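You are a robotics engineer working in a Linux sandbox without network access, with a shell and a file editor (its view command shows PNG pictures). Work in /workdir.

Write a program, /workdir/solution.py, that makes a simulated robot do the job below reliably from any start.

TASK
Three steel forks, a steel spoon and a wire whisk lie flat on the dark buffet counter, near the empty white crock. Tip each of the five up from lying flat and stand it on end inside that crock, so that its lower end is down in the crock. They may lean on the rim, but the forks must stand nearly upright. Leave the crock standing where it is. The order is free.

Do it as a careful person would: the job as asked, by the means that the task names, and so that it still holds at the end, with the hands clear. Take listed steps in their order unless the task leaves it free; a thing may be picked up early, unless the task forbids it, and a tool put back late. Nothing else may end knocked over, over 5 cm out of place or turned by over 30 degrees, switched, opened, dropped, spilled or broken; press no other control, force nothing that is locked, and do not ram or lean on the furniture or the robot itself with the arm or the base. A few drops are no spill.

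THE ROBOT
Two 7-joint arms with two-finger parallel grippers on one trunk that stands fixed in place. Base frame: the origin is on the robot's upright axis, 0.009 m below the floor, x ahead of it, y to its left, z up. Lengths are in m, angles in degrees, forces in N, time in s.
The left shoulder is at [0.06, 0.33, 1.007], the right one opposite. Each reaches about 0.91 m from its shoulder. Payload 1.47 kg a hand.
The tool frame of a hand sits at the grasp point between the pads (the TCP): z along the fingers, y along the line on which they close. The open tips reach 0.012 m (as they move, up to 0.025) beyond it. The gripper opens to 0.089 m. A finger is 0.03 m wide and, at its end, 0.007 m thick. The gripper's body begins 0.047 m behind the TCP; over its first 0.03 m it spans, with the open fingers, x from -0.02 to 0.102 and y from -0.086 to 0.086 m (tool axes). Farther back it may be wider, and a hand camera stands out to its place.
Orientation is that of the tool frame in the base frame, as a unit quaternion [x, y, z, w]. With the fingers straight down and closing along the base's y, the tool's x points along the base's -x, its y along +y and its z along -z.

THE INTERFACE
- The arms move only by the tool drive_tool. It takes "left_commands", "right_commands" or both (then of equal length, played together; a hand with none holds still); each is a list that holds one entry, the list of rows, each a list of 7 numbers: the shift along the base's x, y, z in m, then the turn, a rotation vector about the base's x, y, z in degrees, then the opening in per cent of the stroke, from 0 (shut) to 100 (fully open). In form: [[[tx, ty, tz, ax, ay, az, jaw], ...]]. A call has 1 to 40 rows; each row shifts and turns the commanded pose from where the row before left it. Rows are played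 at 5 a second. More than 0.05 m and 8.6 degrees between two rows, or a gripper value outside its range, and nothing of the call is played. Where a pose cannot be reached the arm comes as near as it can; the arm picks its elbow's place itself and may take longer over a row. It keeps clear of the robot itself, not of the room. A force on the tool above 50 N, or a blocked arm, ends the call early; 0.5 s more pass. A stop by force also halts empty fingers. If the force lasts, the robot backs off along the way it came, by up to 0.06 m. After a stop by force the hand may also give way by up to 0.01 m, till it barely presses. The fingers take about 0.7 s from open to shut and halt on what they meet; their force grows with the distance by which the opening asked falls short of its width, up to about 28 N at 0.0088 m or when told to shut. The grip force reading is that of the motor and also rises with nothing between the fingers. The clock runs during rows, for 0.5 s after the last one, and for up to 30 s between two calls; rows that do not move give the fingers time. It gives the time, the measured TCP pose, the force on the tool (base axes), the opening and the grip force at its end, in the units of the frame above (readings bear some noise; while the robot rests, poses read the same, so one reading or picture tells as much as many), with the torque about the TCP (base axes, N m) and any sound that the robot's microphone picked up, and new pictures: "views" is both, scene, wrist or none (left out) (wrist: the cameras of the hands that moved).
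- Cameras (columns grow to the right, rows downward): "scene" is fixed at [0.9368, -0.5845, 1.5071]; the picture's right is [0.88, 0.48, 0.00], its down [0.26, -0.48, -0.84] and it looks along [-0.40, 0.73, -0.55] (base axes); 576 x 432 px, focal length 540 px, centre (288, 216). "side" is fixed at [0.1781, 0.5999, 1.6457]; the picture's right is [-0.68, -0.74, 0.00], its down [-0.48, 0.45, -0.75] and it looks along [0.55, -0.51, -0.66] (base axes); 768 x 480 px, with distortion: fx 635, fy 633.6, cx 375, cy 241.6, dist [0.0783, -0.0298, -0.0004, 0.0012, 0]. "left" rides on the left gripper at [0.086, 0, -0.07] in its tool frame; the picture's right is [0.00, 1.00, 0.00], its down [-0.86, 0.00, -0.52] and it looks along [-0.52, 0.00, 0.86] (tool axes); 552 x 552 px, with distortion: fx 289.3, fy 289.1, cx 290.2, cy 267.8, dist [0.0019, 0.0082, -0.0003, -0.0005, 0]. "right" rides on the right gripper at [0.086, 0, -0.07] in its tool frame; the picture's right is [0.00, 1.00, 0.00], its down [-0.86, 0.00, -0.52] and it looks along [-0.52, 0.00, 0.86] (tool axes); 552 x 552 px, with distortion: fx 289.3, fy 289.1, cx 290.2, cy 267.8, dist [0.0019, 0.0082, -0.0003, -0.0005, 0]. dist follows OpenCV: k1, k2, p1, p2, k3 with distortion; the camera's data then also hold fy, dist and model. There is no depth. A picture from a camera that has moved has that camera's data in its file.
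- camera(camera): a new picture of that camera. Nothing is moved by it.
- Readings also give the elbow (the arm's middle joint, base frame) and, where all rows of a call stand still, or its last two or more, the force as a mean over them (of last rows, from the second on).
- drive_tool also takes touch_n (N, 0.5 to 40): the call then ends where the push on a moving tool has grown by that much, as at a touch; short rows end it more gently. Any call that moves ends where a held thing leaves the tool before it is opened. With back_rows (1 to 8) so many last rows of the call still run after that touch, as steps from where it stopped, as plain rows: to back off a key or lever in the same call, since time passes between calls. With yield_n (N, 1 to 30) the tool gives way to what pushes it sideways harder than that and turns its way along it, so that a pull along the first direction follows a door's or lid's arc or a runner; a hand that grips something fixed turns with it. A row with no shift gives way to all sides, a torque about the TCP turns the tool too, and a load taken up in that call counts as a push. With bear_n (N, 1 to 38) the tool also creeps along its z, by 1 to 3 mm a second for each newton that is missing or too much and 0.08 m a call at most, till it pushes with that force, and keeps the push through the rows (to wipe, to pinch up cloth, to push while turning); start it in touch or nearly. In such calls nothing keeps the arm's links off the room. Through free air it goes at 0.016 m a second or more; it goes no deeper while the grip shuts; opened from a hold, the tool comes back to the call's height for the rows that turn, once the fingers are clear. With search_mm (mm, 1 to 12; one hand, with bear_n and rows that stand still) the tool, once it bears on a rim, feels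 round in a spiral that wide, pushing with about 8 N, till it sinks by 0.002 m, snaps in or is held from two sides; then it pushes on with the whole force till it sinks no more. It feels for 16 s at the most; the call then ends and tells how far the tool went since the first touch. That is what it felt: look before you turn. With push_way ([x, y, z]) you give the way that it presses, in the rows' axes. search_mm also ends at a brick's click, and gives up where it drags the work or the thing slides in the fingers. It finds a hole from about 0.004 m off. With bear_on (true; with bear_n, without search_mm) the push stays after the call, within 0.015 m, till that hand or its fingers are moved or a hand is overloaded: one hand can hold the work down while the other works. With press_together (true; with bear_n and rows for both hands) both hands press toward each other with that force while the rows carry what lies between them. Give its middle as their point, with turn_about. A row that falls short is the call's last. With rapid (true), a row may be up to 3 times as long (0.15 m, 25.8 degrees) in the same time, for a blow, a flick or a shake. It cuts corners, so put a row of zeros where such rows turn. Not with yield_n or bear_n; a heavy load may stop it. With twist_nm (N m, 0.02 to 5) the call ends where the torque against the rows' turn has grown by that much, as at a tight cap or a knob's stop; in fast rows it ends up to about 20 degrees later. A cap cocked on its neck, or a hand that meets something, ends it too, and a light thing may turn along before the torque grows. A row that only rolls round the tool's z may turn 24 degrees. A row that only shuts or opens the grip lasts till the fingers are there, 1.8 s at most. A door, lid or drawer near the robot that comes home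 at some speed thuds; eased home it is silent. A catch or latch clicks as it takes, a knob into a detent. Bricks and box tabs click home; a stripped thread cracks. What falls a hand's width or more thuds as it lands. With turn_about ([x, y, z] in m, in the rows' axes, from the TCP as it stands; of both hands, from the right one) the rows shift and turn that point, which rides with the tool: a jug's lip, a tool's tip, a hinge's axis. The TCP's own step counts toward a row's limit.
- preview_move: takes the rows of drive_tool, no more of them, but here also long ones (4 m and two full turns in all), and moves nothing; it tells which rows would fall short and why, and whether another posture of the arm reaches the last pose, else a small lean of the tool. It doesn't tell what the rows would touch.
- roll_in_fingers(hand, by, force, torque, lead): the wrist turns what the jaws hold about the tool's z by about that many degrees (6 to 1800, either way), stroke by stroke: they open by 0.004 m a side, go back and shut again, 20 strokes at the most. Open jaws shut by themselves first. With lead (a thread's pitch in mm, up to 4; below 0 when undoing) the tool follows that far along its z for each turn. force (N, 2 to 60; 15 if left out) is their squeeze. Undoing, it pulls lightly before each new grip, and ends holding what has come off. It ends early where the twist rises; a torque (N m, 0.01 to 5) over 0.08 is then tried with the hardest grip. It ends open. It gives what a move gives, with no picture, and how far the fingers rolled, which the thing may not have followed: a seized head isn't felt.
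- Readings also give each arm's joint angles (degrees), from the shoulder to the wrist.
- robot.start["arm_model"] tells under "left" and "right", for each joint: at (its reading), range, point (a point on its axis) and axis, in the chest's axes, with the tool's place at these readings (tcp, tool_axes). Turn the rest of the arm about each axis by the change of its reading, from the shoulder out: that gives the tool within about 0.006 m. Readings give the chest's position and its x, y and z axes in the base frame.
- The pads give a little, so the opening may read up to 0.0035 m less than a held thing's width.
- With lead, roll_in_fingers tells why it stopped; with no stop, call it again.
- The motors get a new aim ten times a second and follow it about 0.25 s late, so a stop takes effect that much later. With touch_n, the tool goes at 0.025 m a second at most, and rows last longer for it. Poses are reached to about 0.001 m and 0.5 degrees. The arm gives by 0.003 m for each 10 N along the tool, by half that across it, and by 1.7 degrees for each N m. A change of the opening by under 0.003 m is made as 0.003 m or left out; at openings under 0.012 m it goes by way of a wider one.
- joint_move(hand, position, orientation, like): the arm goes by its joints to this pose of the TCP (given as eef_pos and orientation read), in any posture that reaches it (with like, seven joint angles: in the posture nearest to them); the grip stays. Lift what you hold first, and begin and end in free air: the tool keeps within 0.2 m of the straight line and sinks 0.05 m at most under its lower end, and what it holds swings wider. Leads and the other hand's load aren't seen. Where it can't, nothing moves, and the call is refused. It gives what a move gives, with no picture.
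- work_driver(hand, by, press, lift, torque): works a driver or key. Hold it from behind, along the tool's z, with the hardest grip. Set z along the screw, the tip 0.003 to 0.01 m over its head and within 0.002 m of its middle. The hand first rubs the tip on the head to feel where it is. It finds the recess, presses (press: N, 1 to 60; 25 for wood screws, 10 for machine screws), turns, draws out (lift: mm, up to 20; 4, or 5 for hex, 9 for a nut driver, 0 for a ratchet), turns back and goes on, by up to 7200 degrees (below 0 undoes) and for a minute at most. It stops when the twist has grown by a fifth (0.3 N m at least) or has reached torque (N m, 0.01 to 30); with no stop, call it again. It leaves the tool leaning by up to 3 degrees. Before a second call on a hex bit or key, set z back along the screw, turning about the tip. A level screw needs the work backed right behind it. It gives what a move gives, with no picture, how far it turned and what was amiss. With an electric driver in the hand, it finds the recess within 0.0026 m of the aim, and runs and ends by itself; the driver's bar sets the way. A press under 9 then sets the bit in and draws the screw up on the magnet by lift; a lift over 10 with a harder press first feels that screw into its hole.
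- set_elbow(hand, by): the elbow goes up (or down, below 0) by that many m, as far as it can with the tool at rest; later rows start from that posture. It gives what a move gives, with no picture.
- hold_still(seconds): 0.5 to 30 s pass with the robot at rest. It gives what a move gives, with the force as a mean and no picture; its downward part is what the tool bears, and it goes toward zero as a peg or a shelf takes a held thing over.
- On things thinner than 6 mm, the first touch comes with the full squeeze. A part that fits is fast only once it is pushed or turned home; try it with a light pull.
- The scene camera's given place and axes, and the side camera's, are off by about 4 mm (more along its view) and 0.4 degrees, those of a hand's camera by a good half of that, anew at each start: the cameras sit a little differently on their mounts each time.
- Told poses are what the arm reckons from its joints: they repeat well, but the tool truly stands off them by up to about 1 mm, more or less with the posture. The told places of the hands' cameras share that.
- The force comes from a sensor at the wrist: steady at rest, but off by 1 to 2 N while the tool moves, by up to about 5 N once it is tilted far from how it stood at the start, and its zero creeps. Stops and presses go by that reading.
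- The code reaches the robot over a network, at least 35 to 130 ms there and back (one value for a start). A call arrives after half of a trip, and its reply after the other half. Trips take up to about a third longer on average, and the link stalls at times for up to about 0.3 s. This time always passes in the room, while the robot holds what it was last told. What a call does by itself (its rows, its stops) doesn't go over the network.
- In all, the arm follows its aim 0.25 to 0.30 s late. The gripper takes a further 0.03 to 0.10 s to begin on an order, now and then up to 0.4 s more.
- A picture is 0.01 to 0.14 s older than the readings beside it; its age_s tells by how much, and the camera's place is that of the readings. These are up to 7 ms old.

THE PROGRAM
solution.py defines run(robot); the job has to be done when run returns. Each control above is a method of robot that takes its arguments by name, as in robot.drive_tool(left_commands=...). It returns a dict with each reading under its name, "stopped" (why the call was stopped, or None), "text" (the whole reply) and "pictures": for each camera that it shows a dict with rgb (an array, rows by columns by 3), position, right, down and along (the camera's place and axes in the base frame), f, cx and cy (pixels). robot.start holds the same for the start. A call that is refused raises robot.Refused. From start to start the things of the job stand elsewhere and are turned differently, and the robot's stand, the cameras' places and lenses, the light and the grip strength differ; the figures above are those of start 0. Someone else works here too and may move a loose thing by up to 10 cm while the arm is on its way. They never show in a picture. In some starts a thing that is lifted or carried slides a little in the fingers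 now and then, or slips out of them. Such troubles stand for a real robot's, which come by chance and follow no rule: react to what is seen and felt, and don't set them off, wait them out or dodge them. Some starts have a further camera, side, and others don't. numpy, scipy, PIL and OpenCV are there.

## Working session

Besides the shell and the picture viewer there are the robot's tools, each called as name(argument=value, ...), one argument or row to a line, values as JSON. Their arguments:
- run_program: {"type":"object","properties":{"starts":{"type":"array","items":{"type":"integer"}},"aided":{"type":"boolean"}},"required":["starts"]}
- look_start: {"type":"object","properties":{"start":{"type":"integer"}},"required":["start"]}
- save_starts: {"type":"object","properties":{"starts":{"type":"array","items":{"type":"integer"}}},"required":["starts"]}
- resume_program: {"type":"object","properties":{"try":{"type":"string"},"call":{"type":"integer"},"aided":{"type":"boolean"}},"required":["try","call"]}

Start 0 reads:
time: 0.0
left_eef_pos: [0.3561, 0.1635, 1.2486]
left_orientation: [0.0, 1.0, 0.002, 0.0]
left_force: [0.0, 0.0, 0.0]
left_moment: [0.0, 0.0, 0.0]
left_grip_width: 0.0887
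left_finger_force: 0.2
left_joint angles: [63.8, -18.1, -24.2, 85.3, -7.9, 111.3, -142.2]
left_elbow: [0.0591, 0.38, 1.3]
right_eef_pos: [0.3635, -0.1445, 1.2582]
right_orientation: [0.0, 1.0, 0.0, 0.0]
right_force: [0.0, 0.0, 0.0]
right_moment: [0.0, 0.0, 0.0]
right_grip_width: 0.0887
right_finger_force: 0.0
right_joint angles: [74.4, -14.8, -32.1, 79.6, -8.5, 112.7, -140.1]
right_elbow: [0.0779, -0.3682, 1.3019]
chest position: [0.0001, 0.0001, 1.0071]
chest axes: [[1.0, 0.0001, 0.0], [-0.0001, 1.0, 0.0], [0.0, 0.0, 1.0]]
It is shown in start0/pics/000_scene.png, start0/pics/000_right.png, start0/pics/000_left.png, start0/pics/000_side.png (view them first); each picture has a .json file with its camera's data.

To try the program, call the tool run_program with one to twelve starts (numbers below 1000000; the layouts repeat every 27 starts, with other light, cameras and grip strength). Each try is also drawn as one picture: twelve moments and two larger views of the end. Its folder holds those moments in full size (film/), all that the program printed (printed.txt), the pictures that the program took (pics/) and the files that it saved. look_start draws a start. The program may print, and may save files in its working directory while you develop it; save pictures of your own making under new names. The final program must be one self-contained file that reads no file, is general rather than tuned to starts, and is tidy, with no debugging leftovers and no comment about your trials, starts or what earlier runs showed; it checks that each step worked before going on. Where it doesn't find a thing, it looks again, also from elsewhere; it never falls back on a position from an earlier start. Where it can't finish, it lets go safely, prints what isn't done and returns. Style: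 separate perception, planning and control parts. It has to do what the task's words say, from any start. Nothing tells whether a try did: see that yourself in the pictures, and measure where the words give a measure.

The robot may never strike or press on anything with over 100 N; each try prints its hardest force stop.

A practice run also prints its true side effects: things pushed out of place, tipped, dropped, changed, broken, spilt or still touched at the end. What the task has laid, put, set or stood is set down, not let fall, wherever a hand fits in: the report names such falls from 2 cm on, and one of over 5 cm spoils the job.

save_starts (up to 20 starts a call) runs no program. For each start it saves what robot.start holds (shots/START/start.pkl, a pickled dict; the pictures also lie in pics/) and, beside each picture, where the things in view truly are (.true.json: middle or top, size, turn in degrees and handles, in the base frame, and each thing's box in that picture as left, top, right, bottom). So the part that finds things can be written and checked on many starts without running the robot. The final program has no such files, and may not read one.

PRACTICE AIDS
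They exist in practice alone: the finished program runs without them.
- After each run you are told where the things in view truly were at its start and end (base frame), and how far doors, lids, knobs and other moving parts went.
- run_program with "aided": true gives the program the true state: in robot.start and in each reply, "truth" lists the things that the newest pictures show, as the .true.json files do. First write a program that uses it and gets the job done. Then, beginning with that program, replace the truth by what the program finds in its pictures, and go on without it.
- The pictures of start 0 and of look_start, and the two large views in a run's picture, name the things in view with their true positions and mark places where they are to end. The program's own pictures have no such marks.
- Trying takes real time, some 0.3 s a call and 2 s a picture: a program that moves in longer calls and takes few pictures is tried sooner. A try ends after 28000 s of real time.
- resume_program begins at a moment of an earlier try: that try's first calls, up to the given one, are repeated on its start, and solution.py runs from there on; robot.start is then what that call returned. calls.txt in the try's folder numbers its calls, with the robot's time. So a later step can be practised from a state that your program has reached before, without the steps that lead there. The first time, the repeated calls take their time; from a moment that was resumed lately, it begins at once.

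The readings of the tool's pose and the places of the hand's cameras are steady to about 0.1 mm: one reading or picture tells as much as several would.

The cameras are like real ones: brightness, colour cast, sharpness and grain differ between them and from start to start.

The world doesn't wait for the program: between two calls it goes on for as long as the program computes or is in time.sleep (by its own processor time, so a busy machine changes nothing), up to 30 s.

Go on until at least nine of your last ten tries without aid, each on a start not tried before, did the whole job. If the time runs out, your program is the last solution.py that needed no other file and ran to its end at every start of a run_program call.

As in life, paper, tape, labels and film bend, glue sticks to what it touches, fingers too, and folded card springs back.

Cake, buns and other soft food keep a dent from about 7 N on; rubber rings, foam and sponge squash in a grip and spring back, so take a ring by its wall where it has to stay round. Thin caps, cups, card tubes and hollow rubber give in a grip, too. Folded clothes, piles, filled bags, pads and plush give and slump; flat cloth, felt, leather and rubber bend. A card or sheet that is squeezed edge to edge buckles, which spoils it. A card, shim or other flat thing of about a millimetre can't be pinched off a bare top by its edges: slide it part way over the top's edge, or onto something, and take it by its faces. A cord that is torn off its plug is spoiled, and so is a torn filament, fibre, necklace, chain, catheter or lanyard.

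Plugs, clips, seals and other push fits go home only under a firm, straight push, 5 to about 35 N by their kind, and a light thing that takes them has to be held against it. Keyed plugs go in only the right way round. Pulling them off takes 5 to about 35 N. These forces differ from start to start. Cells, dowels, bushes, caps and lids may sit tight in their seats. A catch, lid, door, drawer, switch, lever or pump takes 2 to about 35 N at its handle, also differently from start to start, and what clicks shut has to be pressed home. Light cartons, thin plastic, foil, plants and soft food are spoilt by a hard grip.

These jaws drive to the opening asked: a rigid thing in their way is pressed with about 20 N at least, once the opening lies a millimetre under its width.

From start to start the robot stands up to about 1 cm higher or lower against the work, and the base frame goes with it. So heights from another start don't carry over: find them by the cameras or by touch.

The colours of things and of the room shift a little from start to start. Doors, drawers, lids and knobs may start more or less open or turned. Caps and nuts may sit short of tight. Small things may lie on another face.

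```bash
cd /workdir; ls -laR . | head -50; for f in start0/pics/*.json; do echo $f; cat $f; echo; done; nproc; free -g; python3 -c "import cv2, scipy, numpy; print(cv2.__version__, scipy.__version__, numpy.__version__)"
```

```text
.:
total 16
drwxr-xr-x  4 agent agent 4096 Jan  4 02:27 .
drwxr-xr-x 22 root  root  4096 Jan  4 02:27 ..
drwxr-xr-x  2 agent agent 4096 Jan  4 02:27 pics
drwxr-xr-x  3 agent agent 4096 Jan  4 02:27 start0

./pics:
total 8
drwxr-xr-x 2 agent agent 4096 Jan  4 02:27 .
drwxr-xr-x 4 agent agent 4096 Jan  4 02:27 ..

./start0:
total 12
drwxr-xr-x 3 agent agent 4096 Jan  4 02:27 .
drwxr-xr-x 4 agent agent 4096 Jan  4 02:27 ..
drwxr-xr-x 2 agent agent 4096 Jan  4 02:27 pics

./start0/pics:
total 2000
drwxr-xr-x 2 agent agent   4096 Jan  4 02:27 .
drwxr-xr-x 3 agent agent   4096 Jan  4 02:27 ..
-rw-r--r-- 1 agent agent    274 Jan  1  1970 000_left.json
-rw-r--r-- 1 agent agent 448464 Jan  1  1970 000_left.png
-rw-r--r-- 1 agent agent    275 Jan  1  1970 000_right.json
-rw-r--r-- 1 agent agent 480131 Jan  1  1970 000_right.png
-rw-r--r-- 1 agent agent    197 Jan  1  1970 000_scene.json
-rw-r--r-- 1 agent agent 482680 Jan  1  1970 000_scene.png
-rw-r--r-- 1 agent agent    275 Jan  1  1970 000_side.json
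-rw-r--r-- 1 agent agent 604144 Jan  1  1970 000_side.png
start0/pics/000_left.json
{"position": [0.2699, 0.163, 1.3179], "right": [-0.0006, 1.0, 0.0031], "down": [0.8564, -0.0012, 0.5164], "along": [0.5164, 0.0031, -0.8564], "f": 289.3, "cx": 290.2, "cy": 267.8, "fy": 289.1, "dist": [0.0019, 0.0082, -0.0003, -0.0005, 0], "model": "radial", "age_s": 0.049}
start0/pics/000_right.json
{"position": [0.2779, -0.1451, 1.3288], "right": [-0.0016, 1.0, 0.0012], "down": [0.8556, 0.0008, 0.5177], "along": [0.5177, 0.0018, -0.8556], "f": 289.3, "cx": 290.2, "cy": 267.8, "fy": 289.1, "dist": [0.0019, 0.0082, -0.0003, -0.0005, 0], "model": "radial", "age_s": 0.021}
start0/pics/000_scene.json
{"position": [0.9368, -0.5845, 1.5071], "right": [0.8782, 0.4784, 0.0], "down": [0.2618, -0.4807, -0.8369], "along": [-0.4003, 0.7349, -0.5474], "f": 539.6, "cx": 288.0, "cy": 216.0, "age_s": 0.07}
start0/pics/000_side.json
{"position": [0.1781, 0.5999, 1.6457], "right": [-0.6768, -0.7362, 0.0], "down": [-0.484, 0.445, -0.7535], "along": [0.5547, -0.5099, -0.6575], "f": 635.0, "cx": 375.0, "cy": 241.6, "fy": 633.6, "dist": [0.0783, -0.0298, -0.0004, 0.0012, 0], "model": "radial", "age_s": 0.07}
2
               total        used        free      shared  buff/cache   available
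Mem:               3           0           3           0           0           3
Swap:              0           0           0
4.12.0 1.16.1 2.3.5
```

View /workdir/start0/pics/000_scene.png

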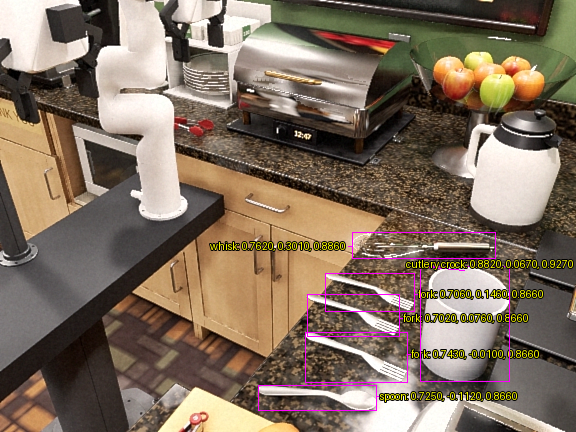

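View /workdir/start0/pics/000_right.png

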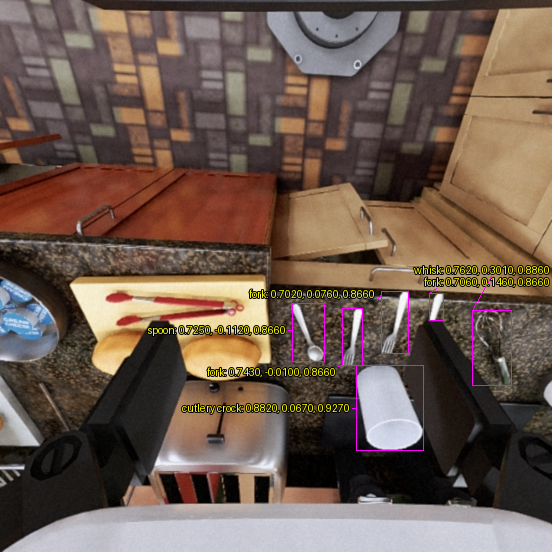

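View /workdir/start0/pics/000_left.png

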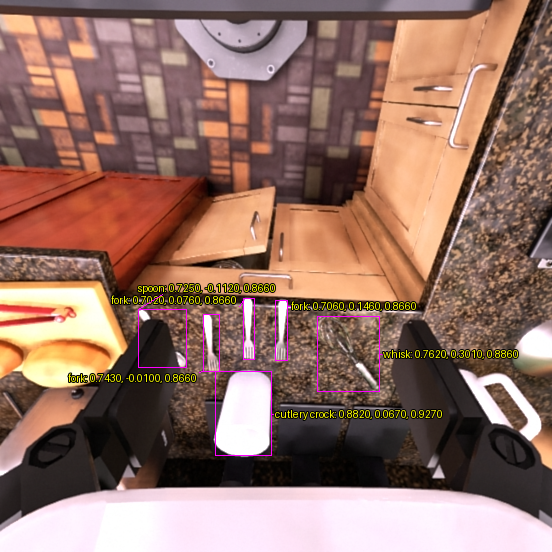

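View /workdir/start0/pics/000_side.png

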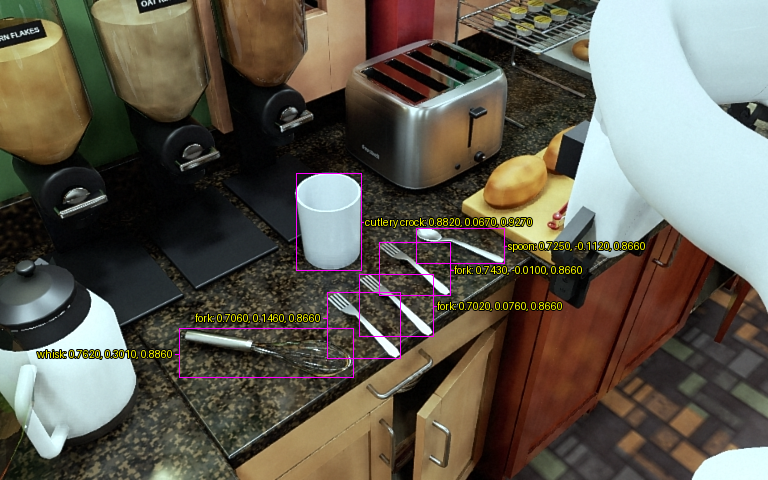

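save_starts(
  starts=[0,1,2,3,4,5,6,7,8,9,10,11,12,13,14,15,16,17,18,19],
)

```text
shots/0: start.pkl, pics/000_scene.true.json, pics/000_right.true.json, pics/000_left.true.json, pics/000_side.true.json
shots/1: start.pkl, pics/000_scene.true.json, pics/000_right.true.json, pics/000_left.true.json, pics/000_side.true.json
shots/2: start.pkl, pics/000_scene.true.json, pics/000_right.true.json, pics/000_left.true.json, pics/000_side.true.json
shots/3: start.pkl, pics/000_scene.true.json, pics/000_right.true.json, pics/000_left.true.json, pics/000_side.true.json
shots/4: start.pkl, pics/000_scene.true.json, pics/000_right.true.json, pics/000_left.true.json, pics/000_side.true.json
shots/5: start.pkl, pics/000_scene.true.json, pics/000_right.true.json, pics/000_left.true.json, pics/000_side.true.json
shots/6: start.pkl, pics/000_scene.true.json, pics/000_right.true.json, pics/000_left.true.json, pics/000_side.true.json
shots/7: start.pkl, pics/000_scene.true.json, pics/000_right.true.json, pics/000_left.true.json, pics/000_side.true.json
shots/8: start.pkl, pics/000_scene.true.json, pics/000_right.true.json, pics/000_left.true.json, pics/000_side.true.json
shots/9: start.pkl, pics/000_scene.true.json, pics/000_right.true.json, pics/000_left.true.json, pics/000_side.true.json
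shots/10: start.pkl, pics/000_scene.true.json, pics/000_right.true.json, pics/000_left.true.json, pics/000_side.true.json
shots/11: start.pkl, pics/000_scene.true.json, pics/000_right.true.json, pics/000_left.true.json, pics/000_side.true.json
shots/12: start.pkl, pics/000_scene.true.json, pics/000_right.true.json, pics/000_left.true.json, pics/000_side.true.json
shots/13: start.pkl, pics/000_scene.true.json, pics/000_right.true.json, pics/000_left.true.json, pics/000_side.true.json
shots/14: start.pkl, pics/000_scene.true.json, pics/000_right.true.json, pics/000_left.true.json, pics/000_side.true.json
shots/15: start.pkl, pics/000_scene.true.json, pics/000_right.true.json, pics/000_left.true.json, pics/000_side.true.json
shots/16: start.pkl, pics/000_scene.true.json, pics/000_right.true.json, pics/000_left.true.json, pics/000_side.true.json
shots/17: start.pkl, pics/000_scene.true.json, pics/000_right.true.json, pics/000_left.true.json, pics/000_side.true.json
shots/18: start.pkl, pics/000_scene.true.json, pics/000_right.true.json, pics/000_left.true.json, pics/000_side.true.json
shots/19: start.pkl, pics/000_scene.true.json, pics/000_right.true.json, pics/000_left.true.json, pics/000_side.true.json
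```

```bash
cd /workdir; ls shots/0 shots/0/pics; cat shots/0/pics/000_side.true.json; echo; python3 -c "
import pickle
d=pickle.load(open('shots/0/start.pkl','rb'))
for k,v in d.items():
    if k=='pictures':
        for c,p in v.items(): print(c,{a:(b if a!='rgb' else b.shape) for a,b in p.items()})
    else: print(k,':',v)
"
```

```text
shots/0:
pics
start.pkl

shots/0/pics:
000_left.json
000_left.png
000_left.true.json
000_right.json
000_right.png
000_right.true.json
000_scene.json
000_scene.png
000_scene.true.json
000_side.json
000_side.png
000_side.true.json
{"time_s": 0.0, "things": [{"name": "fork", "centre": [0.743, -0.01, 0.866], "size": [0.17, 0.023, 0.013], "yaw": -2.0, "tilt": 0, "foot_top_z": [0.859, 0.873], "box": [379, 242, 450, 295]}, {"name": "fork", "centre": [0.702, 0.076, 0.866], "size": [0.17, 0.023, 0.013], "yaw": -3.0, "tilt": 0, "foot_top_z": [0.859, 0.873], "box": [359, 274, 433, 336]}, {"name": "fork", "centre": [0.706, 0.146, 0.866], "size": [0.17, 0.023, 0.013], "yaw": -3.0, "tilt": 0, "foot_top_z": [0.859, 0.873], "box": [327, 292, 400, 358]}, {"name": "spoon", "centre": [0.725, -0.112, 0.866], "size": [0.165, 0.036, 0.014], "yaw": 20.0, "tilt": 0, "foot_top_z": [0.859, 0.873], "box": [416, 228, 504, 263]}, {"name": "cutlery crock", "centre": [0.882, 0.067, 0.927], "size": [0.112, 0.107, 0.135], "yaw": -3.0, "tilt": 0, "foot_top_z": [0.859, 0.994], "box": [296, 173, 361, 270]}, {"name": "whisk", "centre": [0.762, 0.301, 0.886], "size": [0.289, 0.056, 0.053], "yaw": -149.0, "tilt": 0, "foot_top_z": [0.859, 0.912], "handles": [[0.83, 0.343, 0.873]], "box": [179, 328, 353, 377]}]}
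stopped : None
text : time: 0.0
left_eef_pos: [0.3561, 0.1635, 1.2486]
left_orientation: [0.0, 1.0, 0.002, 0.0]
left_force: [0.0, 0.0, 0.0]
left_moment: [0.0, 0.0, 0.0]
left_grip_width: 0.0887
left_finger_force: 0.2
left_joint angles: [63.8, -18.1, -24.2, 85.3, -7.9, 111.3, -142.2]
left_elbow: [0.0591, 0.38, 1.3]
right_eef_pos: [0.3635, -0.1445, 1.2582]
right_orientation: [0.0, 1.0, 0.0, 0.0]
right_force: [0.0, 0.0, 0.0]
right_moment: [0.0, 0.0, 0.0]
right_grip_width: 0.0887
right_finger_force: 0.0
right_joint angles: [74.4, -14.8, -32.1, 79.6, -8.5, 112.7, -140.1]
right_elbow: [0.0779, -0.3682, 1.3019]
chest position: [0.0001, 0.0001, 1.0071]
chest axes: [[1.0, 0.0001, 0.0], [-0.0001, 1.0, 0.0], [0.0, 0.0, 1.0]]
time : 0.0
left_eef_pos : [0.3561, 0.1635, 1.2486]
left_orientation : [0.0, 1.0, 0.002, 0.0]
left_force : [0.0, 0.0, 0.0]
left_moment : [0.0, 0.0, 0.0]
left_grip_width : 0.0887
left_finger_force : 0.2
left_joint angles : [63.8, -18.1, -24.2, 85.3, -7.9, 111.3, -142.2]
left_elbow : [0.0591, 0.38, 1.3]
right_eef_pos : [0.3635, -0.1445, 1.2582]
right_orientation : [0.0, 1.0, 0.0, 0.0]
right_force : [0.0, 0.0, 0.0]
right_moment : [0.0, 0.0, 0.0]
right_grip_width : 0.0887
right_finger_force : 0.0
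right_joint angles : [74.4, -14.8, -32.1, 79.6, -8.5, 112.7, -140.1]
right_elbow : [0.0779, -0.3682, 1.3019]
chest position : [0.0001, 0.0001, 1.0071]
chest axes : [[1.0, 0.0001, 0.0], [-0.0001, 1.0, 0.0], [0.0, 0.0, 1.0]]
scene {'position': array([ 0.9368, -0.5845,  1.5071]), 'right': array([0.8782, 0.4784, 0.    ]), 'down': array([ 0.2618, -0.4807, -0.8369]), 'along': array([-0.4003,  0.7349, -0.5474]), 'f': 539.6, 'cx': 288.0, 'cy': 216.0, 'age_s': 0.07, 'rgb': (432, 576, 3)}
right {'position': array([ 0.2779, -0.1451,  1.3288]), 'right': array([-0.0016,  1.    ,  0.0012]), 'down': array([8.556e-01, 8.000e-04, 5.177e-01]), 'along': array([ 0.5177,  0.0018, -0.8556]), 'f': 289.3, 'cx': 290.2, 'cy': 267.8, 'fy': 289.1, 'dist': array([ 0.0019,  0.0082, -0.0003, -0.0005,  0.    ]), 'model': 'radial', 'age_s': 0.021, 'rgb': (552, 552, 3)}
left {'position': array([0.2699, 0.163 , 1.3179]), 'right': array([-6.0e-04,  1.0e+00,  3.1e-03]), 'down': array([ 0.8564, -0.0012,  0.5164]), 'along': array([ 0.5164,  0.0031, -0.8564]), 'f': 289.3, 'cx': 290.2, 'cy': 267.8, 'fy': 289.1, 'dist': array([ 0.0019,  0.0082, -0.0003, -0.0005,  0.    ]), 'model': 'radial', 'age_s': 0.049, 'rgb': (552, 552, 3)}
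side {'position': array([0.1781, 0.5999, 1.6457]), 'right': array([-0.6768, -0.7362,  0.    ]), 'down': array([-0.484 ,  0.445 , -0.7535]), 'along': array([ 0.5547, -0.5099, -0.6575]), 'f': 635.0, 'cx': 375.0, 'cy': 241.6, 'fy': 633.6, 'dist': array([ 0.0783, -0.0298, -0.0004,  0.0012,  0.    ]), 'model': 'radial', 'age_s': 0.07, 'rgb': (480, 768, 3)}
arm_model : {'left': {'at': [63.81, -18.08, -24.16, 85.26, -7.94, 111.27, -142.18], 'range': [[-175.0, 175.0], [-116.0, 118.0], [-175.0, 175.0], [-3.0, 181.0], [-175.0, 175.0], [-95.0, 178.0], [-175.0, 175.0]], 'point': [[0.06, 0.33, 0.0], [0.06, 0.33, 0.0], [0.0199, 0.4116, 0.2785], [0.0592, 0.3802, 0.2934], [0.296, 0.2094, 0.4885], [0.296, 0.2094, 0.4885], [0.356, 0.1631, 0.3914]], 'axis': [[0.0, 0.0, -1.0], [0.8973, 0.4414, 0.0], [0.137, -0.2785, -0.9506], [0.647, 0.7519, -0.127], [-0.7362, 0.5726, -0.3607], [0.6134, 0.7898, 0.0018], [0.0007, -0.0028, 1.0]], 'slides': [False, False, False, False, False, False, False], 'tcp': [0.3559, 0.1635, 0.2416], 'tool_axes': [[-1.0, 0.0002, 0.0007], [0.0002, 1.0, 0.0028], [-0.0007, 0.0028, -1.0]]}, 'right': {'at': [74.41, -14.81, -32.07, 79.63, -8.47, 112.72, -140.14], 'range': [[-175.0, 175.0], [-116.0, 118.0], [-175.0, 175.0], [-3.0, 181.0], [-175.0, 175.0], [-95.0, 178.0], [-175.0, 175.0]], 'point': [[0.06, -0.33, 0.0], [0.06, -0.33, 0.0], [0.0399, -0.4022, 0.2833], [0.0783, -0.3682, 0.2946], [0.3051, -0.1935, 0.4979], [0.3051, -0.1935, 0.4979], [0.3635, -0.1447, 0.401]], 'axis': [[0.0, 0.0, 1.0], [-0.9632, 0.2688, 0.0], [-0.0687, -0.2463, 0.9668], [-0.6782, 0.7222, 0.1358], [0.7073, 0.5914, 0.3872], [-0.6414, 0.7672, -0.0001], [0.0008, 0.0006, -1.0]], 'slides': [False, False, False, False, False, False, False], 'tcp': [0.3636, -0.1446, 0.2512], 'tool_axes': [[-1.0, -0.0007, -0.0008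], [-0.0007, 1.0, 0.0006], [0.0008, 0.0006, -1.0]]}}
```

save_starts(
  starts=[20,21,22,23,24,25,26,27,28,29,30,31,32,33,34,35,36,37,38,39],
)

```text
shots/20: start.pkl, pics/000_scene.true.json, pics/000_right.true.json, pics/000_left.true.json, pics/000_side.true.json
shots/21: start.pkl, pics/000_scene.true.json, pics/000_right.true.json, pics/000_left.true.json, pics/000_side.true.json
shots/22: start.pkl, pics/000_scene.true.json, pics/000_right.true.json, pics/000_left.true.json, pics/000_side.true.json
shots/23: start.pkl, pics/000_scene.true.json, pics/000_right.true.json, pics/000_left.true.json, pics/000_side.true.json
shots/24: start.pkl, pics/000_scene.true.json, pics/000_right.true.json, pics/000_left.true.json, pics/000_side.true.json
shots/25: start.pkl, pics/000_scene.true.json, pics/000_right.true.json, pics/000_left.true.json, pics/000_side.true.json
shots/26: start.pkl, pics/000_scene.true.json, pics/000_right.true.json, pics/000_left.true.json, pics/000_side.true.json
shots/27: start.pkl, pics/000_scene.true.json, pics/000_right.true.json, pics/000_left.true.json, pics/000_side.true.json
shots/28: start.pkl, pics/000_scene.true.json, pics/000_right.true.json, pics/000_left.true.json, pics/000_side.true.json
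shots/29: start.pkl, pics/000_scene.true.json, pics/000_right.true.json, pics/000_left.true.json, pics/000_side.true.json
shots/30: start.pkl, pics/000_scene.true.json, pics/000_right.true.json, pics/000_left.true.json, pics/000_side.true.json
shots/31: start.pkl, pics/000_scene.true.json, pics/000_right.true.json, pics/000_left.true.json, pics/000_side.true.json
shots/32: start.pkl, pics/000_scene.true.json, pics/000_right.true.json, pics/000_left.true.json, pics/000_side.true.json
shots/33: start.pkl, pics/000_scene.true.json, pics/000_right.true.json, pics/000_left.true.json, pics/000_side.true.json
shots/34: start.pkl, pics/000_scene.true.json, pics/000_right.true.json, pics/000_left.true.json, pics/000_side.true.json
shots/35: start.pkl, pics/000_scene.true.json, pics/000_right.true.json, pics/000_left.true.json, pics/000_side.true.json
shots/36: start.pkl, pics/000_scene.true.json, pics/000_right.true.json, pics/000_left.true.json, pics/000_side.true.json
shots/37: start.pkl, pics/000_scene.true.json, pics/000_right.true.json, pics/000_left.true.json, pics/000_side.true.json
shots/38: start.pkl, pics/000_scene.true.json, pics/000_right.true.json, pics/000_left.true.json, pics/000_side.true.json
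shots/39: start.pkl, pics/000_scene.true.json, pics/000_right.true.json, pics/000_left.true.json, pics/000_side.true.json
```

```bash
cd /workdir; mkdir -p dev; cat > dev/summ.py <<'E'
import pickle,json,glob,numpy as np
for s in range(40):
    d=pickle.load(open(f'shots/{s}/start.pkl','rb'))
    T={}
    for f in glob.glob(f'shots/{s}/pics/*.true.json'):
        for t in json.load(open(f))['things']:
            T[(t['name'],tuple(t['centre']))]=t
    print(s,list(d['pictures']),d['left_eef_pos'],d['right_eef_pos'],[ (p['rgb'].shape[:2],p['f']) for p in d['pictures'].values()])
    for k,t in sorted(T.items(),key=lambda x:x[0][1][1]):
        print('    ',t['name'][:7],t['centre'],t['size'],t['yaw'],t['tilt'],t['foot_top_z'][0],end=';')
    print()
E
python3 dev/summ.py
```

```text
0 ['scene', 'right', 'left', 'side'] [0.3561, 0.1635, 1.2486] [0.3635, -0.1445, 1.2582] [((432, 576), 539.6), ((552, 552), 289.3), ((552, 552), 289.3), ((480, 768), 635.0)]
     spoon [0.725, -0.112, 0.866] [0.165, 0.036, 0.014] 20.0 0 0.859;     fork [0.743, -0.01, 0.866] [0.17, 0.023, 0.013] -2.0 0 0.859;     cutlery [0.882, 0.067, 0.927] [0.112, 0.107, 0.135] -3.0 0 0.859;     fork [0.702, 0.076, 0.866] [0.17, 0.023, 0.013] -3.0 0 0.859;     fork [0.706, 0.146, 0.866] [0.17, 0.023, 0.013] -3.0 0 0.859;     whisk [0.762, 0.301, 0.886] [0.289, 0.056, 0.053] -149.0 0 0.859;
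1 ['scene', 'right', 'left', 'side'] [0.2753, 0.1645, 1.2882] [0.3697, -0.1292, 1.2501] [((432, 576), 564.6), ((552, 552), 289.3), ((552, 552), 289.3), ((480, 768), 609.3)]
     spoon [0.67, -0.075, 0.855] [0.165, 0.036, 0.014] 4.0 0 0.849;     fork [0.669, 0.014, 0.855] [0.17, 0.023, 0.013] 178.0 0 0.849;     cutlery [0.829, 0.093, 0.916] [0.112, 0.107, 0.135] -3.0 0 0.849;     fork [0.649, 0.102, 0.855] [0.17, 0.023, 0.013] -3.0 0 0.848;     fork [0.643, 0.17, 0.855] [0.17, 0.023, 0.013] -26.0 0 0.848;     whisk [0.711, 0.313, 0.875] [0.289, 0.056, 0.053] -168.0 0 0.849;
2 ['scene', 'right', 'left', 'side'] [0.327, 0.2159, 1.2294] [0.3149, -0.0573, 1.2718] [((432, 576), 593.5), ((552, 552), 289.3), ((552, 552), 289.3), ((480, 768), 595.2)]
     spoon [0.706, -0.003, 0.862] [0.165, 0.036, 0.014] 5.0 0 0.855;     fork [0.636, 0.09, 0.862] [0.17, 0.023, 0.013] -3.0 0 0.855;     cutlery [0.82, 0.15, 0.923] [0.112, 0.107, 0.135] -3.0 0 0.855;     fork [0.64, 0.16, 0.862] [0.17, 0.023, 0.013] -3.0 0 0.855;     fork [0.658, 0.259, 0.862] [0.17, 0.023, 0.013] -133.0 0 0.855;     whisk [0.712, 0.406, 0.882] [0.289, 0.056, 0.053] -17.0 0 0.855;
3 ['scene', 'right', 'left', 'side'] [0.315, 0.2322, 1.2486] [0.3168, -0.0471, 1.2601] [((432, 576), 593.5), ((552, 552), 289.3), ((552, 552), 289.3), ((480, 768), 502.4)]
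     spoon [0.672, -0.001, 0.855] [0.165, 0.036, 0.014] 4.0 0 0.848;     fork [0.606, 0.072, 0.854] [0.17, 0.023, 0.013] -1.0 1 0.846;     cutlery [0.78, 0.127, 0.915] [0.112, 0.107, 0.135] 7.0 0 0.848;     fork [0.619, 0.174, 0.854] [0.17, 0.023, 0.013] -2.0 0 0.847;     fork [0.669, 0.272, 0.854] [0.17, 0.023, 0.013] 11.0 0 0.848;     whisk [0.674, 0.343, 0.874] [0.289, 0.056, 0.053] -2.0 0 0.847;
4 ['scene', 'right', 'left', 'side'] [0.3204, -0.0006, 1.186] [0.2571, -0.2945, 1.3049] [((432, 576), 502.9), ((552, 552), 289.3), ((552, 552), 289.3), ((480, 768), 469.7)]
     spoon [0.647, -0.417, 0.867] [0.165, 0.036, 0.014] 146.0 0 0.86;     cutlery [0.791, -0.328, 0.927] [0.112, 0.107, 0.135] -39.0 0 0.86;     fork [0.553, -0.325, 0.866] [0.17, 0.023, 0.013] 38.0 0 0.86;     fork [0.651, -0.214, 0.866] [0.17, 0.023, 0.013] -39.0 0 0.859;     fork [0.695, -0.16, 0.866] [0.17, 0.023, 0.013] -39.0 0 0.859;     whisk [0.807, -0.125, 0.886] [0.289, 0.056, 0.053] -48.0 0 0.86;
5 ['scene', 'right', 'left', 'side'] [0.3281, 0.213, 1.2328] [0.3681, -0.1336, 1.2082] [((432, 576), 532.8), ((552, 552), 289.3), ((552, 552), 289.3), ((480, 768), 409.3)]
     serving [0.543, -0.34, 0.898] [0.236, 0.041, 0.03] -92.0 0 0.883;     bread l [0.651, -0.268, 0.919] [0.165, 0.089, 0.072] -93.0 0 0.883;     spoon [0.609, -0.086, 0.862] [0.165, 0.036, 0.014] -42.0 0 0.855;     fork [0.622, 0.028, 0.861] [0.17, 0.023, 0.013] -6.0 0 0.854;     cutlery [0.778, 0.034, 0.922] [0.112, 0.107, 0.135] -5.0 0 0.855;     fork [0.629, 0.098, 0.861] [0.17, 0.023, 0.013] -6.0 0 0.854;     fork [0.728, 0.182, 0.861] [0.17, 0.023, 0.013] 39.0 0 0.855;     whisk [0.727, 0.319, 0.881] [0.289, 0.056, 0.053] 167.0 0 0.855;
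6 ['scene', 'right', 'left', 'side'] [0.3276, 0.2152, 1.1916] [0.3886, -0.0446, 1.2073] [((432, 576), 593.5), ((552, 552), 289.3), ((552, 552), 289.3), ((480, 768), 635.0)]
     serving [0.581, -0.276, 0.888] [0.236, 0.041, 0.03] -90.0 0 0.873;     spoon [0.636, 0.006, 0.852] [0.165, 0.036, 0.014] -4.0 0 0.844;     fork [0.645, 0.095, 0.852] [0.17, 0.023, 0.013] -4.0 0 0.845;     cutlery [0.811, 0.13, 0.913] [0.112, 0.107, 0.135] 76.0 0 0.845;     fork [0.649, 0.165, 0.852] [0.17, 0.023, 0.013] -4.0 0 0.845;     fork [0.669, 0.237, 0.852] [0.17, 0.023, 0.013] -8.0 0 0.845;     whisk [0.742, 0.358, 0.872] [0.289, 0.056, 0.053] 151.0 0 0.845;
7 ['scene', 'right', 'left', 'side'] [0.2649, 0.2884, 1.2907] [0.3915, 0.018, 1.1675] [((432, 576), 479.4), ((552, 552), 289.3), ((552, 552), 289.3), ((480, 768), 572.2)]
     serving [0.627, -0.12, 0.884] [0.236, 0.041, 0.03] -79.0 0 0.869;     bread b [0.677, -0.12, 0.855] [0.36, 0.22, 0.028] -79.0 0 0.841;     bread l [0.717, -0.027, 0.905] [0.165, 0.089, 0.072] -80.0 0 0.869;     spoon [0.656, 0.121, 0.848] [0.165, 0.036, 0.014] 23.0 0 0.841;     fork [0.647, 0.239, 0.848] [0.17, 0.023, 0.013] -3.0 0 0.841;     fork [0.614, 0.326, 0.848] [0.17, 0.023, 0.013] 7.0 0 0.841;     cutlery [0.793, 0.347, 0.909] [0.112, 0.107, 0.135] 7.0 0 0.841;     fork [0.606, 0.395, 0.848] [0.17, 0.023, 0.013] 7.0 0 0.841;     whisk [0.644, 0.5, 0.868] [0.289, 0.056, 0.053] 7.0 0 0.841;Traceback (most recent call last):
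  File "/workdir/dev/summ.py", line 7, in <module>
    T[(t['name'],tuple(t['centre']))]=t
                       ~^^^^^^^^^^
KeyError: 'centre'
```

```bash
cd /workdir; cat > dev/summ.py <<'E'
import pickle,json,glob,numpy as np
for s in range(8,40):
    d=pickle.load(open(f'shots/{s}/start.pkl','rb'))
    T={}
    for f in glob.glob(f'shots/{s}/pics/*.true.json'):
        for t in json.load(open(f))['things']:
            if 'centre' in t: T[(t['name'],tuple(t['centre']))]=t
            else: print('   ??',t)
    print(s,len(d['pictures']),end=' ')
    for k,t in sorted(T.items(),key=lambda x:x[0][1][1]):
        if t['name'][:4] in('spoo','fork','cutl','whis'):
            print(t['name'][:2],t['centre'][:2],int(t['yaw']),t['tilt'] or '',end='; ')
            z=t['foot_top_z'][0]
    print(z, set(tuple(t['size']) for t in T.values() if t['name'][:4]=='cutl'))
E
python3 dev/summ.py
python3 -c "
from PIL import Image
for c,n in (('side',0),):
    W=Image.new('RGB',(4*480,4*300))
    for i,s in enumerate(range(1,17)):
        W.paste(Image.open(f'shots/{s}/pics/000_{c}.png').resize((480,300)),(i%4*480,i//4*300))
    W.save('dev/m.png')
"
```

```text
   ?? {'name': 'crock', 'top': [0.701, -0.444, 0.858], 'size': [0.072, 0.072], 'yaw': -47.0}
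   ?? {'name': 'crock', 'top': [0.701, -0.444, 0.858], 'size': [0.072, 0.072], 'yaw': -47.0}
   ?? {'name': 'crock', 'top': [0.701, -0.444, 0.858], 'size': [0.072, 0.072], 'yaw': -47.0}
   ?? {'name': 'crock', 'top': [0.701, -0.444, 0.858], 'size': [0.072, 0.072], 'yaw': -47.0}
8 4 sp [0.517, -0.505] -44 ; cu [0.701, -0.444] -47 ; fo [0.532, -0.383] 125 ; fo [0.577, -0.313] -47 ; fo [0.718, -0.312] -44 ; wh [0.79, -0.217] -73 ; 0.852 {(0.112, 0.107, 0.135)}
9 4 sp [0.697, 0.038] 4 ; fo [0.623, 0.153] 18 ; fo [0.618, 0.242] 6 ; cu [0.798, 0.261] 6 ; fo [0.611, 0.312] 6 ; wh [0.651, 0.417] 6 ; 0.842 {(0.112, 0.107, 0.135)}
10 4 sp [0.642, -0.049] 153 ; fo [0.605, 0.049] -17 ; cu [0.777, 0.078] -90 ; fo [0.612, 0.137] -4 ; fo [0.667, 0.231] 178 ; wh [0.674, 0.345] -166 ; 0.846 {(0.112, 0.107, 0.135)}
11 4 sp [0.706, 0.103] -6 ; fo [0.673, 0.209] -175 ; fo [0.603, 0.283] 5 ; cu [0.782, 0.297] 5 ; fo [0.597, 0.353] 5 ; wh [0.632, 0.487] -25 ; 0.853 {(0.112, 0.107, 0.135)}
12 4 sp [0.732, 0.007] -5 ; fo [0.639, 0.063] 175 ; cu [0.828, 0.129] -3 ; fo [0.649, 0.137] -3 ; fo [0.652, 0.207] -3 ; wh [0.715, 0.343] 37 ; 0.852 {(0.112, 0.107, 0.135)}
13 4 sp [0.712, 0.001] 127 ; fo [0.657, 0.102] -3 ; cu [0.841, 0.161] -3 ; fo [0.661, 0.172] -3 ; fo [0.688, 0.244] -177 ; wh [0.71, 0.368] -28 ; 0.839 {(0.112, 0.107, 0.135)}
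   ?? {'name': 'crock', 'top': [0.693, -0.474, 0.855], 'size': [0.072, 0.072], 'yaw': -51.0}
   ?? {'name': 'crock', 'top': [0.693, -0.474, 0.855], 'size': [0.072, 0.072], 'yaw': -51.0}
   ?? {'name': 'crock', 'top': [0.693, -0.474, 0.855], 'size': [0.072, 0.072], 'yaw': -51.0}
   ?? {'name': 'crock', 'top': [0.693, -0.474, 0.855], 'size': [0.072, 0.072], 'yaw': -51.0}
14 4 cu [0.693, -0.474] -51 ; sp [0.432, -0.46] -24 ; fo [0.549, -0.459] -50 ; fo [0.58, -0.333] -51 ; fo [0.635, -0.289] -51 ; wh [0.801, -0.262] -24 ; 0.849 {(0.112, 0.107, 0.135)}
15 4 sp [0.59, 0.131] 6 ; fo [0.649, 0.203] 12 ; fo [0.576, 0.29] 6 ; cu [0.755, 0.308] 6 ; fo [0.569, 0.36] 6 ; wh [0.623, 0.518] 32 ; 0.857 {(0.112, 0.107, 0.135)}
16 4 sp [0.656, 0.12] -168 ; fo [0.631, 0.235] -168 ; fo [0.606, 0.287] 6 ; cu [0.785, 0.308] 6 ; fo [0.598, 0.357] 6 ; wh [0.655, 0.507] 39 ; 0.854 {(0.112, 0.107, 0.135)}
17 4 sp [0.653, 0.092] -178 ; fo [0.638, 0.213] 8 ; fo [0.579, 0.292] 6 ; cu [0.758, 0.31] 6 ; fo [0.572, 0.361] 6 ; wh [0.641, 0.481] 162 ; 0.852 {(0.112, 0.107, 0.135)}
18 4 sp [0.64, 0.086] 6 ; fo [0.6, 0.21] 4 ; fo [0.605, 0.27] 174 ; cu [0.775, 0.293] 4 ; fo [0.618, 0.33] -1 ; wh [0.648, 0.498] 9 ; 0.847 {(0.112, 0.107, 0.135)}
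19 4 sp [0.682, -0.001] -16 ; fo [0.585, 0.119] 6 ; fo [0.578, 0.188] 6 ; cu [0.757, 0.206] 6 ; fo [0.566, 0.297] 2 ; wh [0.611, 0.362] 6 ; 0.85 {(0.112, 0.107, 0.135)}
20 4 sp [0.693, 0.111] -35 ; fo [0.602, 0.2] 6 ; fo [0.595, 0.27] 6 ; cu [0.773, 0.29] 6 ; fo [0.587, 0.339] 6 ; wh [0.649, 0.479] -161 ; 0.848 {(0.112, 0.107, 0.135)}
21 4 sp [0.622, -0.037] -4 ; fo [0.631, 0.053] -4 ; cu [0.815, 0.11] -4 ; fo [0.628, 0.132] 170 ; fo [0.64, 0.236] 143 ; wh [0.698, 0.393] 160 ; 0.855 {(0.112, 0.107, 0.135)}
22 4 sp [0.737, -0.032] 11 ; fo [0.647, 0.053] 172 ; cu [0.825, 0.099] -5 ; fo [0.645, 0.115] -5 ; fo [0.695, 0.212] -175 ; wh [0.701, 0.34] -8 1; 0.842 {(0.112, 0.107, 0.135)}
23 4 sp [0.648, -0.052] -173 ; fo [0.609, 0.062] -8 1; cu [0.799, 0.152] -1 ; fo [0.618, 0.155] -1 ; fo [0.622, 0.201] 176 ; wh [0.671, 0.311] -1 ; 0.841 {(0.112, 0.107, 0.135)}
24 4 sp [0.686, 0.05] 7 ; fo [0.714, 0.12] -2 ; cu [0.807, 0.2] -4 ; fo [0.628, 0.212] -4 ; fo [0.659, 0.292] 152 ; wh [0.701, 0.428] 0 ; 0.853 {(0.112, 0.107, 0.135)}
25 4 sp [0.64, 0.062] 27 ; fo [0.675, 0.148] -170 ; fo [0.612, 0.229] 6 ; cu [0.791, 0.249] 6 ; fo [0.604, 0.299] 6 ; wh [0.674, 0.385] -163 ; 0.849 {(0.112, 0.107, 0.135)}
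26 4 sp [0.729, 0.049] -161 ; fo [0.631, 0.122] 0 ; fo [0.631, 0.192] 0 ; cu [0.811, 0.192] 0 ; fo [0.631, 0.262] 0 ; wh [0.655, 0.413] 45 ; 0.849 {(0.112, 0.107, 0.135)}
27 4 sp [0.725, -0.112] 20 ; fo [0.743, -0.01] -2 ; cu [0.882, 0.067] -3 ; fo [0.702, 0.076] -3 ; fo [0.706, 0.146] -3 ; wh [0.762, 0.301] -149 ; 0.859 {(0.112, 0.107, 0.135)}
28 4 sp [0.67, -0.075] 4 ; fo [0.669, 0.014] 178 ; cu [0.829, 0.093] -3 ; fo [0.649, 0.102] -3 ; fo [0.643, 0.17] -26 ; wh [0.711, 0.313] -168 ; 0.849 {(0.112, 0.107, 0.135)}
29 4 sp [0.706, -0.004] 5 ; fo [0.636, 0.09] -3 ; cu [0.82, 0.15] -3 ; fo [0.64, 0.16] -3 ; fo [0.658, 0.259] -133 ; wh [0.712, 0.406] -17 ; 0.855 {(0.112, 0.107, 0.135)}
30 4 sp [0.672, -0.001] 4 ; fo [0.606, 0.072] -1 1; cu [0.78, 0.127] 7 ; fo [0.619, 0.174] -2 ; fo [0.669, 0.272] 11 ; wh [0.674, 0.343] -2 ; 0.847 {(0.112, 0.107, 0.135)}
31 4 sp [0.647, -0.417] 146 ; cu [0.791, -0.328] -39 ; fo [0.553, -0.325] 38 ; fo [0.651, -0.214] -39 ; fo [0.695, -0.16] -39 ; wh [0.807, -0.125] -48 ; 0.86 {(0.112, 0.107, 0.135)}
32 4 sp [0.609, -0.086] -42 ; fo [0.622, 0.028] -6 ; cu [0.778, 0.034] -5 ; fo [0.629, 0.098] -6 ; fo [0.728, 0.182] 39 ; wh [0.727, 0.319] 167 ; 0.855 {(0.112, 0.107, 0.135)}
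33 4 sp [0.636, 0.006] -4 ; fo [0.645, 0.095] -4 ; cu [0.811, 0.13] 76 ; fo [0.649, 0.165] -4 ; fo [0.669, 0.237] -8 ; wh [0.742, 0.358] 151 ; 0.845 {(0.112, 0.107, 0.135)}
   ?? {'name': 'crock', 'top': [0.793, 0.347, 0.847], 'size': [0.072, 0.072], 'yaw': 7.0}
   ?? {'name': 'crock', 'top': [0.793, 0.347, 0.847], 'size': [0.072, 0.072], 'yaw': 7.0}
   ?? {'name': 'crock', 'top': [0.793, 0.347, 0.847], 'size': [0.072, 0.072], 'yaw': 7.0}
   ?? {'name': 'crock', 'top': [0.793, 0.347, 0.847], 'size': [0.072, 0.072], 'yaw': 7.0}
34 4 sp [0.656, 0.121] 23 ; fo [0.647, 0.239] -3 ; fo [0.614, 0.326] 7 ; cu [0.793, 0.347] 7 ; fo [0.606, 0.395] 7 ; wh [0.644, 0.5] 7 ; 0.841 {(0.112, 0.107, 0.135)}
35 4 sp [0.517, -0.505] -44 ; cu [0.701, -0.444] -47 ; fo [0.532, -0.383] 125 ; fo [0.577, -0.313] -47 ; fo [0.718, -0.312] -44 ; wh [0.79, -0.217] -73 ; 0.852 {(0.112, 0.107, 0.135)}
36 4 sp [0.697, 0.038] 4 ; fo [0.623, 0.153] 18 ; fo [0.618, 0.242] 6 ; cu [0.798, 0.261] 6 ; fo [0.611, 0.312] 6 ; wh [0.651, 0.417] 6 ; 0.842 {(0.112, 0.107, 0.135)}
37 4 sp [0.642, -0.049] 153 ; fo [0.605, 0.049] -17 ; cu [0.777, 0.078] -90 ; fo [0.612, 0.137] -4 ; fo [0.667, 0.231] 178 ; wh [0.674, 0.345] -166 ; 0.846 {(0.112, 0.107, 0.135)}
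38 4 sp [0.706, 0.103] -6 ; fo [0.673, 0.209] -175 ; fo [0.603, 0.283] 5 ; cu [0.782, 0.297] 5 ; fo [0.597, 0.353] 5 ; wh [0.632, 0.487] -25 ; 0.853 {(0.112, 0.107, 0.135)}
39 4 sp [0.732, 0.007] -5 ; fo [0.639, 0.063] 175 ; cu [0.828, 0.129] -3 ; fo [0.649, 0.137] -3 ; fo [0.652, 0.207] -3 ; wh [0.715, 0.343] 37 ; 0.852 {(0.112, 0.107, 0.135)}
```

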